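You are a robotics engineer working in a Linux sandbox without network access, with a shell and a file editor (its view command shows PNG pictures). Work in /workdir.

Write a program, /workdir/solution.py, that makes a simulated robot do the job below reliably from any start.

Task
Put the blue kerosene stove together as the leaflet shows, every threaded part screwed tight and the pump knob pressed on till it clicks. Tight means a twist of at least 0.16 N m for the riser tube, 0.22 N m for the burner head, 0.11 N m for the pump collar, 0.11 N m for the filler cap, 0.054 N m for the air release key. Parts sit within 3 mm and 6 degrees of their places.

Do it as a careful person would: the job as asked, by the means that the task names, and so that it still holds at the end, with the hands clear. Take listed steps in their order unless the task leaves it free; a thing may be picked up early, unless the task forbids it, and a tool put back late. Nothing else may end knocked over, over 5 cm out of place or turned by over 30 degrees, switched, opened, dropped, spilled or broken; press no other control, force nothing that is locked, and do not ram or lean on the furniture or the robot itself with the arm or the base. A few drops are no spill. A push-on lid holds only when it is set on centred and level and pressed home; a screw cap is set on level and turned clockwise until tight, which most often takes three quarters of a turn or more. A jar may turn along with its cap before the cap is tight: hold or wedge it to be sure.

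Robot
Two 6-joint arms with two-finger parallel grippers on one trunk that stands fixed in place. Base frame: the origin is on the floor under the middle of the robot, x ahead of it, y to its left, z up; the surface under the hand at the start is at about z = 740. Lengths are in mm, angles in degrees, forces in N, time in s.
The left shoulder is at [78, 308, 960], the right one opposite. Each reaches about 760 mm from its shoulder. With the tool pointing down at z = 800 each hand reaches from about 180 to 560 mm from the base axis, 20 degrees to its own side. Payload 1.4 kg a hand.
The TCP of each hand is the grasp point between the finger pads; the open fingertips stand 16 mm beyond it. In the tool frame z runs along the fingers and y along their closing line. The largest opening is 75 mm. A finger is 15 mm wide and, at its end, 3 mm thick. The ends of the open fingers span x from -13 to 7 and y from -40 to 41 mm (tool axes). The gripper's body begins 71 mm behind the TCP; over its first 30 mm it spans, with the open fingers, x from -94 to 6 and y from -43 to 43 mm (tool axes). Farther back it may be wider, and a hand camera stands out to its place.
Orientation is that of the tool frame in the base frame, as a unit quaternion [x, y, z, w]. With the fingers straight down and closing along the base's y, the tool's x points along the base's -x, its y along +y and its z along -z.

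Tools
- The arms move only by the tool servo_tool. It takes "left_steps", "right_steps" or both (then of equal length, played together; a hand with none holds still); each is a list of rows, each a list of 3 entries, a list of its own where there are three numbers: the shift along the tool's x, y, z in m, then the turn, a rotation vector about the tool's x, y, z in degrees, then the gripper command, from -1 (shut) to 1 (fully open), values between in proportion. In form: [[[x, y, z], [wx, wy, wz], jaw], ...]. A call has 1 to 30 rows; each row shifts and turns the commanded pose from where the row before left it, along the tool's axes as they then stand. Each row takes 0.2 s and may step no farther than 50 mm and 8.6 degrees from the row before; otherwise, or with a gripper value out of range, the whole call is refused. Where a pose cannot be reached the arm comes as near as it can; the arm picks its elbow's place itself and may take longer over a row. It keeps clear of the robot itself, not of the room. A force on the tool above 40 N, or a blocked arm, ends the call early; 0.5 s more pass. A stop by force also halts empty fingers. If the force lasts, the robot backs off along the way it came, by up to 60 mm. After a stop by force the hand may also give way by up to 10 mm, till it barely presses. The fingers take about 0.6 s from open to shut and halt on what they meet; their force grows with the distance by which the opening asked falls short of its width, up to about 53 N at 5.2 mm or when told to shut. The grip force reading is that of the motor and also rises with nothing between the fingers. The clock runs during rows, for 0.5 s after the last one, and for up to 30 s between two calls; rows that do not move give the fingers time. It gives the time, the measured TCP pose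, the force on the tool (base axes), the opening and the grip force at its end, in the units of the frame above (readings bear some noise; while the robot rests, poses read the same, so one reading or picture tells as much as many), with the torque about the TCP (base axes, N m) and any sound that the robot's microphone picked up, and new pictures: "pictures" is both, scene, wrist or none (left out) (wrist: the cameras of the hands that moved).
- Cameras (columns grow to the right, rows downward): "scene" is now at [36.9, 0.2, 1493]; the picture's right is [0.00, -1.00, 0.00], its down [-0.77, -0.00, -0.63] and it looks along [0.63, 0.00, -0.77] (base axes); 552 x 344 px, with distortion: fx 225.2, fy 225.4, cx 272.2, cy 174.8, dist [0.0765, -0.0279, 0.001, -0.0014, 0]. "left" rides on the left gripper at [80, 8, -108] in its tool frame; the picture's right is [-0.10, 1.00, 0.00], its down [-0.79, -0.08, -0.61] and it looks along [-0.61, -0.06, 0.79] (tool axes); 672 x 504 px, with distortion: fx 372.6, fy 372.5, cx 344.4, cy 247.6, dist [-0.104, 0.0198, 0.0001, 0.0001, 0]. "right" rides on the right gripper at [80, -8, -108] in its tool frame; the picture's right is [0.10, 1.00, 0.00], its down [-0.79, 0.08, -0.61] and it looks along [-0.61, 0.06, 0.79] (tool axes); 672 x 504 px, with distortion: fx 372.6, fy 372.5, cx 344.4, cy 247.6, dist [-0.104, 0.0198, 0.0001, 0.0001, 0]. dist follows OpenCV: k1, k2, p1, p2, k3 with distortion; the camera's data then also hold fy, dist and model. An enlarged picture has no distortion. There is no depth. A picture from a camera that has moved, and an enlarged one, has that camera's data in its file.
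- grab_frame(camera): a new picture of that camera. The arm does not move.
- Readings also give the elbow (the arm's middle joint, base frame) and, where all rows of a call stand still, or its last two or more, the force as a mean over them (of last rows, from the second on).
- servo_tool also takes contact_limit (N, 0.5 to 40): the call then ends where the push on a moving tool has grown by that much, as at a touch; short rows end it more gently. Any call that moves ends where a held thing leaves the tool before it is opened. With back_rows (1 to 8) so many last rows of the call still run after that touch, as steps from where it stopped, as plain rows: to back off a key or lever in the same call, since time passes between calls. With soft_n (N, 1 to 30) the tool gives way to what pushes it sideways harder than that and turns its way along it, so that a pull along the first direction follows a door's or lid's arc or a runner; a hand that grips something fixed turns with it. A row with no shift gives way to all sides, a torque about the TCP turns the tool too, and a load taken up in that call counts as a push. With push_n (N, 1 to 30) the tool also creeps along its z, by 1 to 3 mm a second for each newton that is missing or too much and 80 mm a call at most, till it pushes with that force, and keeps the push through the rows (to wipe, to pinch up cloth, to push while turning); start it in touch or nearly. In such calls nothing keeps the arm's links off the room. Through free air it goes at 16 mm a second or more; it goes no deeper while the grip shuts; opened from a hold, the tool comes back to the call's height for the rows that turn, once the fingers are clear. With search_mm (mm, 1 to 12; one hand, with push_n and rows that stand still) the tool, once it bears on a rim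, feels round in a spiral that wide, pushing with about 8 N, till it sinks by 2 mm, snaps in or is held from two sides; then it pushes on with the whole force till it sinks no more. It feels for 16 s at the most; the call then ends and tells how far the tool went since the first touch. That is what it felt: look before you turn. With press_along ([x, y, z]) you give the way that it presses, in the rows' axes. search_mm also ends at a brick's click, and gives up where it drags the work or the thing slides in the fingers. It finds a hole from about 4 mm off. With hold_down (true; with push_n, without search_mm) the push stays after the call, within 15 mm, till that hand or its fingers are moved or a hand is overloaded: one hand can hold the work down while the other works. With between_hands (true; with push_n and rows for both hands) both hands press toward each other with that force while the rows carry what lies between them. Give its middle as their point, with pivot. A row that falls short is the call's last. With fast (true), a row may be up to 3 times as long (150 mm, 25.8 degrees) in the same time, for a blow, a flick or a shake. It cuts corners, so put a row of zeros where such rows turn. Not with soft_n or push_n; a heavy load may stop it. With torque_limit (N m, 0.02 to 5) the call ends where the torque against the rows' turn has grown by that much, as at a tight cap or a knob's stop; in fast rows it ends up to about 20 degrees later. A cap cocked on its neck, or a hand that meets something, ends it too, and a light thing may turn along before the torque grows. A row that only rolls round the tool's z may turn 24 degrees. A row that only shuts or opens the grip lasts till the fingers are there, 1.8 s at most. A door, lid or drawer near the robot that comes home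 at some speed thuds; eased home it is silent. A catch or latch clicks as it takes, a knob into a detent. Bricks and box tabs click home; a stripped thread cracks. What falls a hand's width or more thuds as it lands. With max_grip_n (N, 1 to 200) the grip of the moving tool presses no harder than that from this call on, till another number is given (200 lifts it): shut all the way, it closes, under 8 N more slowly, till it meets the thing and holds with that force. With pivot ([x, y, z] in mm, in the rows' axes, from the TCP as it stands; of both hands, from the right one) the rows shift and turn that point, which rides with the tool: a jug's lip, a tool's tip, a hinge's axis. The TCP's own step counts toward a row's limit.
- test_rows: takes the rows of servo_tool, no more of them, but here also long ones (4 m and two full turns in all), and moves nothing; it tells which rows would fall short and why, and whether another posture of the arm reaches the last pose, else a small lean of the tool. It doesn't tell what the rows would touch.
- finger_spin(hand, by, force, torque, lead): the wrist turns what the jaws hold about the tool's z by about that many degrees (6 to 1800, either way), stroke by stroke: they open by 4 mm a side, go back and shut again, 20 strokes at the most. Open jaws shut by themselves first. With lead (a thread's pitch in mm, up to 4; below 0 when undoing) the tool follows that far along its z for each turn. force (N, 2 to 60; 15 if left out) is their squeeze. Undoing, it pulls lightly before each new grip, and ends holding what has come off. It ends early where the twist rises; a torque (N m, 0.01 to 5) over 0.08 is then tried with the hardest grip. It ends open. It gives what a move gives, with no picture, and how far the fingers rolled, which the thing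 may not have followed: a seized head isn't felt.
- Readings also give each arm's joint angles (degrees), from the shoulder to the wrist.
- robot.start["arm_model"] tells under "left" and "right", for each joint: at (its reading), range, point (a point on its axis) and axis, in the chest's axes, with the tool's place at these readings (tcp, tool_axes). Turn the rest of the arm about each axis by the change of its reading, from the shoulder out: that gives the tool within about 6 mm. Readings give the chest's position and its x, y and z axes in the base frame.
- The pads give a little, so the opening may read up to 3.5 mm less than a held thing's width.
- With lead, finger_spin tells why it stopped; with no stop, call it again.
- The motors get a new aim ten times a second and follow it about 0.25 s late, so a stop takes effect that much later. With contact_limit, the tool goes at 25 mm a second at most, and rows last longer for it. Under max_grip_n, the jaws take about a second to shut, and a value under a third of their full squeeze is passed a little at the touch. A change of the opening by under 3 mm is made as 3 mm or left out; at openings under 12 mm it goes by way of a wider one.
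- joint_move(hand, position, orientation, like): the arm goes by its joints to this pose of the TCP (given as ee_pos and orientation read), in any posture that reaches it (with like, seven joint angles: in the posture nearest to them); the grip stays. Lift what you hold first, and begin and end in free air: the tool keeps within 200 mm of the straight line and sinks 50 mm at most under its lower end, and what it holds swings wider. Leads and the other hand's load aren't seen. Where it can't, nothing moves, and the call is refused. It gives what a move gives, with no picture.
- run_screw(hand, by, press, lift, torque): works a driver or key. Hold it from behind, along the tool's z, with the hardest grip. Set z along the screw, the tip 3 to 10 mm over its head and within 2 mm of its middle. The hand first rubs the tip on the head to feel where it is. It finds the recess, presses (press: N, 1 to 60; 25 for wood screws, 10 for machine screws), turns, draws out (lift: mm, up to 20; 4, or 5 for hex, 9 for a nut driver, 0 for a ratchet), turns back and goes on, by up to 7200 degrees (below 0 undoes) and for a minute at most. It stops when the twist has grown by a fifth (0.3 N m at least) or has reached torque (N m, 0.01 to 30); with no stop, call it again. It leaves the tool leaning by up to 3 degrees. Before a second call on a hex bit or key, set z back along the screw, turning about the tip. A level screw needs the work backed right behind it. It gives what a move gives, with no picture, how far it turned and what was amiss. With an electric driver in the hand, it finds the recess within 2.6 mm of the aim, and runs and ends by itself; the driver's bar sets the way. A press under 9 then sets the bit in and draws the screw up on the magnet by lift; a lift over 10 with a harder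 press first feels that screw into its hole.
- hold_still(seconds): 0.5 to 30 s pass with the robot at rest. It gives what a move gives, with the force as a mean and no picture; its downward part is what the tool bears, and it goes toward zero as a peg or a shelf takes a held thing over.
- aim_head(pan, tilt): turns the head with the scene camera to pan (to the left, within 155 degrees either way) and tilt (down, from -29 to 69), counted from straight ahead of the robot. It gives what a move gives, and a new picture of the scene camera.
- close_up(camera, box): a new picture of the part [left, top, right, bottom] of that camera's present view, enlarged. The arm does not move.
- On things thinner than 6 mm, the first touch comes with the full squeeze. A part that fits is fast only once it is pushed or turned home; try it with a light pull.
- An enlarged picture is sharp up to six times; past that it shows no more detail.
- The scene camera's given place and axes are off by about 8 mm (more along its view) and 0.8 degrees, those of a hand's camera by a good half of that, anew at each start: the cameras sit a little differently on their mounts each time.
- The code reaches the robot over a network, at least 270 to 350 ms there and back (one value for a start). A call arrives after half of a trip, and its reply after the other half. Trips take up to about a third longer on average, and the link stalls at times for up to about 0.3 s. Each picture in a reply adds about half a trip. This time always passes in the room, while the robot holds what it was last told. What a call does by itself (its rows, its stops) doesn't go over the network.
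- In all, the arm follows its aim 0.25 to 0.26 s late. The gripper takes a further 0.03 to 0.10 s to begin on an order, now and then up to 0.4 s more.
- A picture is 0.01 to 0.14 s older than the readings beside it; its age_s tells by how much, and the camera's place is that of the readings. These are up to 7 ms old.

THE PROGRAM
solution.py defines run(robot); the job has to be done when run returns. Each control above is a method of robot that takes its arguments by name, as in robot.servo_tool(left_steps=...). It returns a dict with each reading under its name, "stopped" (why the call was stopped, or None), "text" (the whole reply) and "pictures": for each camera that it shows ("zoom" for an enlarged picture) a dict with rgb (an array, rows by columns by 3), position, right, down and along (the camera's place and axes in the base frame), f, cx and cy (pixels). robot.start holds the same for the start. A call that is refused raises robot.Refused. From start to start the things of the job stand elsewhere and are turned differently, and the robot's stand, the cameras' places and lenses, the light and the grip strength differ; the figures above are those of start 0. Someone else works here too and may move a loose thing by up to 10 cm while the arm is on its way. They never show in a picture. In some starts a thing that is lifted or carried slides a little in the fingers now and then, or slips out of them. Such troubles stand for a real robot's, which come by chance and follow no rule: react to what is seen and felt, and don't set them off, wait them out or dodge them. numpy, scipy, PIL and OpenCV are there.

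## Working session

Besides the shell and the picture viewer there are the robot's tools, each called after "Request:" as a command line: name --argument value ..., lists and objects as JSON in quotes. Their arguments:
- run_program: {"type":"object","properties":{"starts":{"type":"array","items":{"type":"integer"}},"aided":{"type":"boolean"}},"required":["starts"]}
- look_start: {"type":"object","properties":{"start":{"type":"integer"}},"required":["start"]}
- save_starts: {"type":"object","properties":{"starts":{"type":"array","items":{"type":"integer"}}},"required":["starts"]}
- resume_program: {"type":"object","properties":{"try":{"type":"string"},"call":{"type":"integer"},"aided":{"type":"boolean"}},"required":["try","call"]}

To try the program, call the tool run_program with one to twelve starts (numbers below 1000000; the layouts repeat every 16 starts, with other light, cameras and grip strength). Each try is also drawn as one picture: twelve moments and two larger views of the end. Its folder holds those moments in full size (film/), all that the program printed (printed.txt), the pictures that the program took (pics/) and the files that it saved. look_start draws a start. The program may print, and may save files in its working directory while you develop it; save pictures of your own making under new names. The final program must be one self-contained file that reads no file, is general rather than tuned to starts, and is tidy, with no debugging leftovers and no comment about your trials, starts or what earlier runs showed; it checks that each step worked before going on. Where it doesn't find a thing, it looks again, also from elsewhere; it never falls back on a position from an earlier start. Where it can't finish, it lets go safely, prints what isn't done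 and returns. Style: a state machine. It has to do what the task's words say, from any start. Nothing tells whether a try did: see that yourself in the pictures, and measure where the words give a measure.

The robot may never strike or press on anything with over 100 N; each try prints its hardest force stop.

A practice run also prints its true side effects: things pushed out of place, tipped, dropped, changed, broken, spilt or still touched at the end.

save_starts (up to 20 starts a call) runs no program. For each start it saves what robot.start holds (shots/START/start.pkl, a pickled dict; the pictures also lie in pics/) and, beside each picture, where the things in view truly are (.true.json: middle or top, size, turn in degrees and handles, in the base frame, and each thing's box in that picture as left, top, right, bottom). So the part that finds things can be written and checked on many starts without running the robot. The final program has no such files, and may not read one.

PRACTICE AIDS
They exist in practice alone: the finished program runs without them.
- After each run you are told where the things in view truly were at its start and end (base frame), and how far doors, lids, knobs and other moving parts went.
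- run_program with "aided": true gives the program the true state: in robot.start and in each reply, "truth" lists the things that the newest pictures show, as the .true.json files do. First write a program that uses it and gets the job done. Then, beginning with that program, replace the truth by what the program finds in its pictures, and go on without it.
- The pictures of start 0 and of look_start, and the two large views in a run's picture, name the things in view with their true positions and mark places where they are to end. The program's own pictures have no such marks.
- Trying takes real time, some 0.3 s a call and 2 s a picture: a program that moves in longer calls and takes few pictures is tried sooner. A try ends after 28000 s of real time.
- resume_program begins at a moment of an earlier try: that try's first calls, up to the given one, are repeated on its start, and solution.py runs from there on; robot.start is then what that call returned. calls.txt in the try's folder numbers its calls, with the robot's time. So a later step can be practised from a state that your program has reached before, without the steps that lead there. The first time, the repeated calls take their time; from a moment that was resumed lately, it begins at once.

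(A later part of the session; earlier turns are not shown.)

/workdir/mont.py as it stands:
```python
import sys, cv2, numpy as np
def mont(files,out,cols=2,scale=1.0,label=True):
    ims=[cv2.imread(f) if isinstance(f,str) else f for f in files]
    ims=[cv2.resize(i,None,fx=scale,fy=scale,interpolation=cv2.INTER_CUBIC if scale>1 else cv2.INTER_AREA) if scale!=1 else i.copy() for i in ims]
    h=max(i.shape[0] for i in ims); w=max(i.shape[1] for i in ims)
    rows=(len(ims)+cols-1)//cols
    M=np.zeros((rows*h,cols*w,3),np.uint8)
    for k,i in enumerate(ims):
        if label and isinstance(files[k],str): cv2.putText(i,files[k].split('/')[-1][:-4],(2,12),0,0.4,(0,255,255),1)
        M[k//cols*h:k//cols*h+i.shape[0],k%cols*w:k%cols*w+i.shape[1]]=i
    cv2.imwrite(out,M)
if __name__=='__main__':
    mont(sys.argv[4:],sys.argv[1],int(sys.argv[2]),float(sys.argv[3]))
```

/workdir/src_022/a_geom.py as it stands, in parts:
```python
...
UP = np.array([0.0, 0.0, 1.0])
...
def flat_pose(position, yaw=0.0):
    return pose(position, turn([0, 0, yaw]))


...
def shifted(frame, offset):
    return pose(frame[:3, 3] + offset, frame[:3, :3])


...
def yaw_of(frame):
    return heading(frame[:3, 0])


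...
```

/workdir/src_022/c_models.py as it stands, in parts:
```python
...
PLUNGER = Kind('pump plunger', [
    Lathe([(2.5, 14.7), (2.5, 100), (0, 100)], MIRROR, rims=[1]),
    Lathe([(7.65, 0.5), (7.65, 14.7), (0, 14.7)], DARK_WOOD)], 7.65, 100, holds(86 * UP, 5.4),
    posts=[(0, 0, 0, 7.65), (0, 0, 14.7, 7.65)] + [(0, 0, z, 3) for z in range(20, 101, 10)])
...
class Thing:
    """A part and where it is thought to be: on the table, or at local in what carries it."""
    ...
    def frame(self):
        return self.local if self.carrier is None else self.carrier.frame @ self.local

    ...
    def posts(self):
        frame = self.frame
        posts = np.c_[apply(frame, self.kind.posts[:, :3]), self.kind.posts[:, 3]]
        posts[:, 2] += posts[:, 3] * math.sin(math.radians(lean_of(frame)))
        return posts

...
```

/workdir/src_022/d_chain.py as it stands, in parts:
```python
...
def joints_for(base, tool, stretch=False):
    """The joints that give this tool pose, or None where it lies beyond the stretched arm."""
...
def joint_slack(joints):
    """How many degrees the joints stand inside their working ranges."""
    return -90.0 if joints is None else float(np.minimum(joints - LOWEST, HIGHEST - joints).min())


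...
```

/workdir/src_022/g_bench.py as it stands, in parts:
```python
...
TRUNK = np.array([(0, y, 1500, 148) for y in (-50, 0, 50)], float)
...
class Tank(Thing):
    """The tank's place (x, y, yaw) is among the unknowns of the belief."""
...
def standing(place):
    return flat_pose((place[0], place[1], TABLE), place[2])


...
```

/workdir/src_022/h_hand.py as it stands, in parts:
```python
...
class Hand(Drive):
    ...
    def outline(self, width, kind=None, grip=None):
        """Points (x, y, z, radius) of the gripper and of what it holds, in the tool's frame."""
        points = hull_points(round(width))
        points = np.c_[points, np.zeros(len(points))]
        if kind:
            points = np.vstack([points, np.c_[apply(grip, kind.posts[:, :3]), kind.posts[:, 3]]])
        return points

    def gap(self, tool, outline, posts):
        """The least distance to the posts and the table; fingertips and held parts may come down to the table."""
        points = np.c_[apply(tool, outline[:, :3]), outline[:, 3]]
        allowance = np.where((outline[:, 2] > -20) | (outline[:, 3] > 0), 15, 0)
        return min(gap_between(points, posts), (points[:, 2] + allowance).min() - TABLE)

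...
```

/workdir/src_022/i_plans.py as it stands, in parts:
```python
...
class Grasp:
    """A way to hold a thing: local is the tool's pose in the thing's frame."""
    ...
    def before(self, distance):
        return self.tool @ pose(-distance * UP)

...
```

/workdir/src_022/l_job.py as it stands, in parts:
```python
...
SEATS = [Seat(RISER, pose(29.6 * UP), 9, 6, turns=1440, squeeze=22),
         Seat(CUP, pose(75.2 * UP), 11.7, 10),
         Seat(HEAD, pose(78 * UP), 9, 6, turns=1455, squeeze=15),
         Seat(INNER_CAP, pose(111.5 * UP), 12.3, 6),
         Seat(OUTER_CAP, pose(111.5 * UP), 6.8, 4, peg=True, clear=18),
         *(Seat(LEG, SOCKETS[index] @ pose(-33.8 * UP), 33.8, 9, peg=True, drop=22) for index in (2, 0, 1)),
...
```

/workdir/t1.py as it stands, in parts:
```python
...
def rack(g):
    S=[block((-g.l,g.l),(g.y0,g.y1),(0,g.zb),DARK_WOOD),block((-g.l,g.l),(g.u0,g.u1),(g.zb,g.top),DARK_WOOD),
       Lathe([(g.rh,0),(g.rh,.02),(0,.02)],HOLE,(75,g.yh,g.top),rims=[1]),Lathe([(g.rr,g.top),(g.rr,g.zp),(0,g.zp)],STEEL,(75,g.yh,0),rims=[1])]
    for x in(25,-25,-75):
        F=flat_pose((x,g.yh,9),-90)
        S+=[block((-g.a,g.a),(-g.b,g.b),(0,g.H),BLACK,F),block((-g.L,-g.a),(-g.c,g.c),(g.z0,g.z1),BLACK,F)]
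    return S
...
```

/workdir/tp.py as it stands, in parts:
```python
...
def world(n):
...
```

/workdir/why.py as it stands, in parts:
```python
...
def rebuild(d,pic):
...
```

```bash
cd /workdir; time python3 why.py 022_start403 45 | cut -c1-260; time python3 why.py 022_start405 40 | cut -c1-260
```

```text
tank [320.39  38.33 740.  ] -87.48664249899264 rack [458.23 345.91 740.  ] -117.00000000000003 [('lunger', array([424., 279.])), ('t ring', array([648., 357.])), ('p knob', array([ 586., -435.])), ('er cap', array([ 470., -186.])), ('se key', array([ 382., -37
[447. 324. 749.] [(0, 0, 28), (0, 90, -55), (10, 0, 29), (10, 90, -59), (20, 0, 30), (20, 90, -61), (28, 0, 31), (28, 90, -63), (35, 0, 31), (35, 90, -65), (42, 0, 30), (47, 0, 30), (42, 90, -67), (51, 0, 29), (47, 90, -67), (51, 90, -68)]
[470. 368. 749.] [(10, 0, 35), (10, 90, -53), (20, 0, 36), (20, 90, -55), (28, 0, 37), (28, 90, -57), (35, 0, 37), (35, 90, -57), (42, 0, 36), (42, 90, -58), (47, 0, 36), (47, 90, -58), (51, 0, 35), (51, 90, -58)]
[492. 413. 749.] [(10, 0, 40), (10, 90, -48), (20, 0, 42), (20, 90, -50), (28, 0, 42), (28, 90, -50), (35, 0, 42), (35, 90, -51), (42, 0, 42), (42, 90, -51), (47, 0, 41), (47, 90, -50), (51, 0, 40), (51, 90, -49)]
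-60 180 0:5/83x 10:15/88 20:28/93 28:40/98 35:51/103 42:64/108 47:72/112x 
-60 0 0:2/-83x       
-60 -90 0:42/2 10:35/2 20:31/2 28:30/2 35:23/2 42:17/2 47:13/2 51:11/2
-60 90        
60 180  10:78/-14 20:77/-14 28:77/-14 35:77/-14 42:77/-14 47:77/-13 51:77/-12
60 0        
60 -90 0:85/-99 10:86/-104      
60 90 0:84/70 10:85/73 20:85/77 28:85/80 35:85/82 42:86/85 47:86/87 51:86/89
180 180        
180 0 0:98/46 10:97/50 20:96/53 28:95/55 35:95/57 42:95/59 47:95/60 51:94/61
180 -90        
180 90 0:63/-36 10:43/-38 20:26/-41 28:16/-42 35:10/-43 42:6/-43 47:4/-43x 51:4/-43x
tank [319.56  40.84 740.  ] -88.05810088580694 rack [494.18 294.12 740.  ] -89.67663140698447 [('lunger', array([495., 219.])), ('t ring', array([677., 332.])), ('p knob', array([ 600., -273.])), ('er cap', array([ 460., -216.])), ('er cap', array([ 567., -211
[494. 269. 749.] [(10, 0, -4), (20, 0, -4), (28, 0, -4), (35, 0, -4), (42, 0, -4), (47, 0, -4), (51, 0, -4)]
[494. 319. 749.] [(10, 0, 2), (20, 0, 2), (28, 0, 2), (35, 0, 2), (42, 0, 2), (47, 0, 2), (51, 0, 2)]
[494. 369. 749.] [(10, 0, 8), (20, 0, 9), (28, 0, 9), (20, 90, -84), (35, 0, 8), (28, 90, -87), (42, 0, 8), (47, 0, 8), (35, 90, -90), (51, 0, 7)]
-60 180 0:3/84x 10:14/89 20:27/94 28:39/99 35:51/104 42:63/109  
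-60 0 0:1/-82x       
-60 -90 0:43/3 10:36/3 20:33/3 28:31/3 35:23/3 42:17/3 47:14/3 51:13/3
-60 90        
60 180  10:78/-13 20:77/-14 28:77/-14 35:77/-13 42:77/-13 47:77/-12 51:77/-12
60 0        
60 -90 0:85/-99 10:86/-103      
60 90 0:84/70 10:85/74 20:85/77 28:85/80 35:85/83 42:86/86 47:85/88 51:79/90
180 180        
180 0 0:98/47 10:97/51 20:96/54 28:95/57 35:95/59 42:95/61 47:95/62 51:95/63
180 -90        
180 90 0:63/-35 10:43/-37 20:26/-40 28:16/-41 35:10/-42 42:6/-42 47:4/-42x 51:4/-42x
real	0m4.344s
user	0m4.285s
sys	0m0.167s

real	0m3.831s
user	0m3.948s
sys	0m0.088s
```

```bash
cd /workdir; cat > /tmp/a.py <<'E'
import sys; sys.path[:0]=['/workdir','/workdir/src']
from why import *
b,L,R=rebuild('022_start403',45)
for s in SEATS[:5]:
    if s.kind not in b.parts: b.parts[s.kind]=Thing(s.kind,s.local,b.tank)
    b.parts[s.kind].local,b.parts[s.kind].carrier=s.local,b.tank
for s in SEATS[5:8]:
  for z in (135,115,100):
   for yaw in (0,180):
    out=[]
    for p in (-20,-10,0,10,20,28,35,42):
        g=Grasp(L,b.legs[0],flat_pose(z*UP,yaw),7.6,p)
        T=[shifted(b.tank.frame@s.local,h*UP)@g.local for h in (4,34,52)]
        sl=[joint_slack(L.joints_for(t)) for t in T]
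        o=L.outline(18); gt=min(L.gap(t,o,TRUNK) for t in T); go=L.gap(T[0],o,b.posts([b.legs[0]])[3:])
        if min(sl)>-6: out.append(f'{p}:s{min(sl):.0f} t{min(gt,99):.0f} o{min(go,99):.0f}')
    if out: print(round(yaw_of(s.local)),z,yaw,' | '.join(out))
E
python3 /tmp/a.py; grep -rn "trunk\|robot itself" runs/0*/dev.txt | cut -c1-260 | head -5
```

```text
-60 135 0 -20:s11 t-43 o49 | -10:s13 t-20 o50 | 0:s13 t5 o51 | 10:s12 t15 o52 | 20:s11 t28 o50 | 28:s9 t40 o48 | 35:s6 t51 o46 | 42:s3 t64 o42
-60 135 180 -20:s11 t45 o27 | -10:s12 t24 o35 | 0:s13 t2 o41 | 10:s12 t-15 o45 | 20:s11 t-29 o48 | 28:s9 t-36 o49 | 35:s7 t-41 o49 | 42:s3 t-44 o49
-60 115 0 -20:s16 t-43 o45 | -10:s17 t-20 o46 | 0:s17 t5 o47 | 10:s17 t15 o48 | 20:s15 t28 o44 | 28:s13 t40 o39 | 35:s11 t51 o35 | 42:s6 t64 o29
-60 115 180 -20:s15 t45 o10 | -10:s17 t24 o20 | 0:s17 t2 o28 | 10:s17 t-15 o36 | 20:s15 t-29 o41 | 28:s13 t-36 o45 | 35:s11 t-41 o45 | 42:s7 t-44 o45
-60 100 0 -20:s19 t-43 o44 | -10:s20 t-20 o45 | 0:s21 t5 o47 | 10:s20 t15 o45 | 20:s18 t28 o39 | 28:s16 t40 o32 | 35:s11 t51 o25 | 42:s6 t64 o19
-60 100 180 -20:s19 t45 o-0 | -10:s20 t24 o9 | 0:s21 t2 o18 | 10:s20 t-15 o28 | 20:s19 t-29 o36 | 28:s16 t-36 o42 | 35:s12 t-41 o43 | 42:s7 t-44 o44
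60 135 0 10:s11 t99 o52 | 20:s28 t99 o50 | 28:s41 t91 o48 | 35:s53 t86 o46 | 42:s53 t82 o42
60 115 0 10:s16 t99 o48 | 20:s33 t99 o44 | 28:s46 t91 o39 | 35:s57 t86 o35 | 42:s50 t82 o29
60 100 0 0:s-4 t99 o47 | 10:s19 t99 o45 | 20:s36 t99 o39 | 28:s49 t91 o32 | 35:s57 t86 o25 | 42:s49 t82 o19
180 135 0 -20:s2 t99 o49 | -10:s-3 t99 o50
180 135 180 -20:s-1 t99 o27 | -10:s7 t99 o35 | 0:s14 t99 o41 | 10:s21 t99 o45 | 20:s28 t99 o48 | 28:s33 t99 o49 | 35:s37 t99 o49 | 42:s39 t99 o49
180 115 0 -20:s2 t99 o45 | -10:s-3 t99 o46
180 115 180 -20:s3 t99 o10 | -10:s11 t99 o20 | 0:s19 t99 o28 | 10:s26 t99 o36 | 20:s32 t99 o41 | 28:s37 t99 o45 | 35:s40 t99 o45 | 42:s36 t99 o45
180 100 0 -20:s2 t99 o44 | -10:s-3 t99 o45
180 100 180 -20:s6 t99 o-0 | -10:s14 t99 o9 | 0:s22 t99 o18 | 10:s29 t99 o28 | 20:s36 t99 o36 | 28:s41 t99 o42 | 35:s38 t99 o43 | 42:s34 t99 o44
```

```bash
cd /workdir; ls runs/022_start404 runs/022_start404/film | head -40; ls runs | tail -15
```

```text
runs/022_start404:
calls.txt
dev.txt
film
film.png
log.pkl
p
pics
printed.txt
solution.py

runs/022_start404/film:
00_0s.png
01_64s.png
02_103s.png
03_182s.png
04_257s.png
05_367s.png
06_506s.png
07_700s.png
08_996s.png
09_1191s.png
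10_1401s.png
11_1626s.png
022_start402
022_start403
022_start404
022_start405
022_start407
022_start409
022_start411
022_start412
022_start413
022_start414
mock_start0
mock_start13
mock_start2
mock_start3
mock_start4
```

```bash
cd /workdir; python3 mont.py v/a.png 3 0.7 runs/022_start404/film/00_0s.png runs/022_start404/film/07_700s.png runs/022_start404/film/09_1191s.png; python3 -c "
from PIL import Image; print(Image.open('/workdir/v/a.png').size)"; grep -n "TRUNK" src_017/*.py src_018/*.py | head -3; grep -h -i "itself\|trunk\|body" runs/0*/printed.txt runs/0*/dev.txt 2>/dev/null | cut -c1-240 | sort | uniq | head
```

```text
(1344, 280)
src_017/g_bench.py:11:TRUNK = np.array([(0, y, 1500, 148) for y in (-50, 0, 50)], float)
src_017/g_bench.py:64:        return np.vstack([TRUNK] + [thing.posts for thing in self.things if thing not in without])
src_017/i_plans.py:172:    posts = np.vstack([TRUNK] + [thing.posts for thing in rack])
119s c51 p18 REPLY servo_tool {'left hand out of reach, approached as far as the arm can': "row 3 (row 3: the arm would meet the robot's body; short by 3.0 mm and 0.0 degrees)"}
150s c70 p26 REPLY servo_tool {'left hand out of reach, approached as far as the arm can': "row 4 (row 4: the arm would meet the robot's body; short by 9.0 mm and 0.0 degrees)"}
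202s c93 p34 REPLY servo_tool {'left hand out of reach, approached as far as the arm can': "row 4 (row 4: the arm would meet the robot's body; short by 11.0 mm and 0.0 degrees)"}
203s c94 p34 REPLY servo_tool {'left hand out of reach, approached as far as the arm can': "row 1 (row 1: the arm would meet the robot's body; short by 29.0 mm and 3.0 degrees)"}
204s c95 p34 REPLY servo_tool {'left hand out of reach, approached as far as the arm can': "row 1 (row 1: the arm would meet the robot's body; short by 28.0 mm and 3.0 degrees)"}
205s c96 p34 REPLY servo_tool {'left hand out of reach, approached as far as the arm can': "row 1 (row 1: the arm would meet the robot's body; short by 28.0 mm and 3.0 degrees)"}
206s c97 p34 REPLY servo_tool {'left hand out of reach, approached as far as the arm can': "row 1 (row 1: the arm would meet the robot's body; short by 27.0 mm and 3.0 degrees)"}
227s c110 p35 REPLY servo_tool {'left hand out of reach, approached as far as the arm can': "row 4 (row 4: the arm would meet the robot's body; short by 4.0 mm and 1.0 degrees)"}
229s c111 p35 REPLY servo_tool {'left hand out of reach, approached as far as the arm can': "row 1 (row 1: the arm would meet the robot's body; short by 8.0 mm and 2.0 degrees)"}
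```

View /workdir/v/a.png

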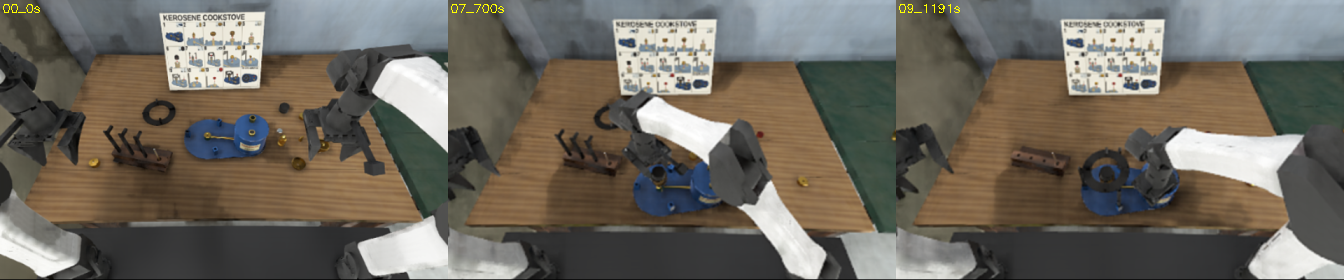

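```bash
cd /workdir; cat > leg4.py <<'E'
from tp import *
from l_job import SEATS
DEV.say=lambda *a:None
H=[('s0',flat_pose(135*UP,0),7.6),('s180',flat_pose(135*UP,180),7.6),('l0',flat_pose(108*UP,0),7.6),('l180',flat_pose(108*UP,180),7.6),('x90',flat_pose((-13.35,0,139.5),90),36.5),('x270',flat_pose((-13.35,0,139.5),270),36.5)]
P=(-20,-10,0,10,20,28,35)
print('RACK: min slack (gap) per hold/pitch, best leg')
for n in range(16):
    b,L,R=world(n); out=[]
    for name,h,w in H:
        if name in('s0','l0','x90'): pass
        o=''
        for p in P:
            best=-99
            for leg in b.legs:
                g=Grasp(L,leg,h,w,p); T=(g.tool,g.before(g.back),g.lifted)
                s=min(joint_slack(L.joints_for(t)) for t in T)
                if s>-3 and min(L.gap(t,L.outline(g.jaw),b.posts([leg])) for t in T)>3: best=max(best,s)
            if best>-3: o+=f' {p}:{best:.0f}'
        if o: out.append(name+' '+' '.join(o.split()[:3]))
    print(n,b.rack.place[:2].round(),round(yaw_of(b.rack.frame)),'|'.join(out))
print('SOCKET -60')
b,L,R=world(0)
for k in list(b.parts): 
    if k is not PLUNGER: del b.parts[k]
for place in [(322,40,-90),(334,30,-90),(345,20,-90),(345,20,-82),(340,25,-98),(355,10,-90)]:
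    b.tank=Tank(b.belief,standing(place))
    for s in SEATS[:5]: b.parts[s.kind]=Thing(s.kind,s.local,b.tank)
    out=[]
    for name,h,w in H:
        o=''
        for p in P:
            g=Grasp(L,b.legs[0],h,w,p); T=[shifted(b.tank.frame@SEATS[5].local,z*UP)@g.local for z in (4,52)]
            s=min(joint_slack(L.joints_for(t)) for t in T); gp=min(L.gap(t,L.outline(w+10),b.posts([b.legs[0]])) for t in T)
            if s>-3 and gp>-5: o+=f' {p}:{s:.0f}/{gp:.0f}'
        if o and name not in('s0','l0'): out.append(name+o)
    print(place,'|'.join(out))
E
time python3 leg4.py
```

```text
RACK: min slack (gap) per hold/pitch, best leg
0 [400. 331.] -80 s180 0:11 10:25 20:38|l180 0:11 10:25 20:38|x90 -20:14 -10:14 0:13|x270 -20:15 -10:15 0:13
1 [412. 297.] -90 s180 0:10 10:24 20:37|l180 0:10 10:24 20:38|x90 -20:15 -10:14 0:12|x270 -20:12 -10:13 0:12
2 [451. 355.] -103 s180 0:5 10:21 20:35|l180 0:5 10:21 20:36|x90 -20:17 -10:14 0:10|x270 -10:1 0:7 10:11
3 [469. 339.] -116 s180 0:4 10:19 20:32|l180 0:4 10:19 20:33|x90 -20:9 -10:6 0:2|x270 0:4 10:12 20:18
4 [425. 300.] -103 s180 0:9 10:23 20:37|l180 0:9 10:24 20:38|x90 -20:17 -10:15 0:12|x270 -20:4 -10:8 0:11
5 [481. 298.] -90 s180 10:17 20:34 28:47|l180 10:18 20:35 28:48|x90 -20:7 -10:6 0:3|x270 -20:3 -10:4 0:3
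6 [342. 284.] -73 s180 -10:6 0:16 10:26|l180 -10:6 0:16 10:26|x90 -20:12 -10:15 0:16|x270 -20:19 -10:18 0:16
7 [403. 276.] -101 s180 0:11 10:25 20:38|l180 0:11 10:25 20:38|x90 -20:19 -10:17 0:13|x270 -20:9 -10:11 0:13
8 [414. 353.] -105 s180 0:11 10:24 20:36|l180 0:11 10:24 20:36|x90 -20:20 -10:16 0:12|x270 -20:-1 -10:6 0:11
9 [437. 344.] -86 s180 0:6 10:22 20:37|l180 0:6 10:22 20:37|x90 -20:14 -10:12 0:10|x270 -20:7 -10:9 0:9
10 [392. 344.] -77 s180 -10:-2 0:12 10:25|l180 -10:-3 0:12 10:25|x90 -20:15 -10:15 0:14|x270 -20:16 -10:15 0:14
11 [397. 328.] -62 s180 -10:1 0:14 10:25|l180 -10:0 0:14 10:26|x90 -20:7 -10:11 0:14|x270 -20:21 -10:18 0:15
12 [412. 347.] -70 s180 0:11 10:24 20:38|l180 0:11 10:25 20:38|x90 -20:10 -10:12 0:12|x270 -20:18 -10:16 0:13
13 [365. 334.] -102 s180 -10:3 0:15 10:26|l180 -10:3 0:15 10:26|x90 -20:20 -10:18 0:16|x270 -20:7 -10:12 0:15
14 [362. 287.] -86 s180 -10:3 0:15 10:26|l180 -10:2 0:15 10:26|x90 -20:16 -10:16 0:15|x270 -20:18 -10:17 0:15
15 [458. 258.] -89 s180 0:3 10:20 20:36|l180 0:3 10:21 20:37|x90 -20:7 -10:8 0:7|x270 -20:11 -10:10 0:7
SOCKET -60
(322, 40, -90) s180 -20:10/27 -10:12/22 0:13/1|l180 -20:16/5 -10:18/14 0:19/1|x90 0:8/19 10:22/19 20:35/18 28:46/18 35:40/18
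(334, 30, -90) s180 -20:8/27 -10:10/34 0:12/13|l180 -20:14/5 -10:16/14 0:18/13|x90 0:6/19 10:20/19 20:34/18 28:45/18 35:44/18
(345, 20, -90) s180 -20:6/27 -10:9/35 0:10/23 10:11/6|l180 -20:12/5 -10:14/14 0:16/23 10:17/6|x90 0:4/19 10:19/19 20:33/18 28:45/18 35:47/18
(345, 20, -82) s180 -20:10/27 -10:10/35 0:10/37 10:8/23 20:6/13 28:3/8 35:-0/5|l180 -20:16/5 -10:16/14 0:16/24 10:14/23 20:12/13 28:9/8 35:6/5|x90 0:2/19 10:18/19 20:33/18 28:45/18 35:49/18
(340, 25, -98) s180 -20:4/27 -10:8/33 0:11/12|l180 -20:10/5 -10:14/14 0:17/12|x90 0:6/19 10:20/19 20:34/18 28:44/18 35:44/18
(355, 10, -90) s180 -20:4/27 -10:7/35 0:8/34 10:9/17 20:9/4 28:8/-3|l180 -20:10/5 -10:13/14 0:14/24 10:15/17 20:15/4 28:14/-3|x90 0:1/19 10:17/19 20:32/18 28:44/18 35:50/18
real	0m38.576s
user	0m38.609s
sys	0m0.144s
```

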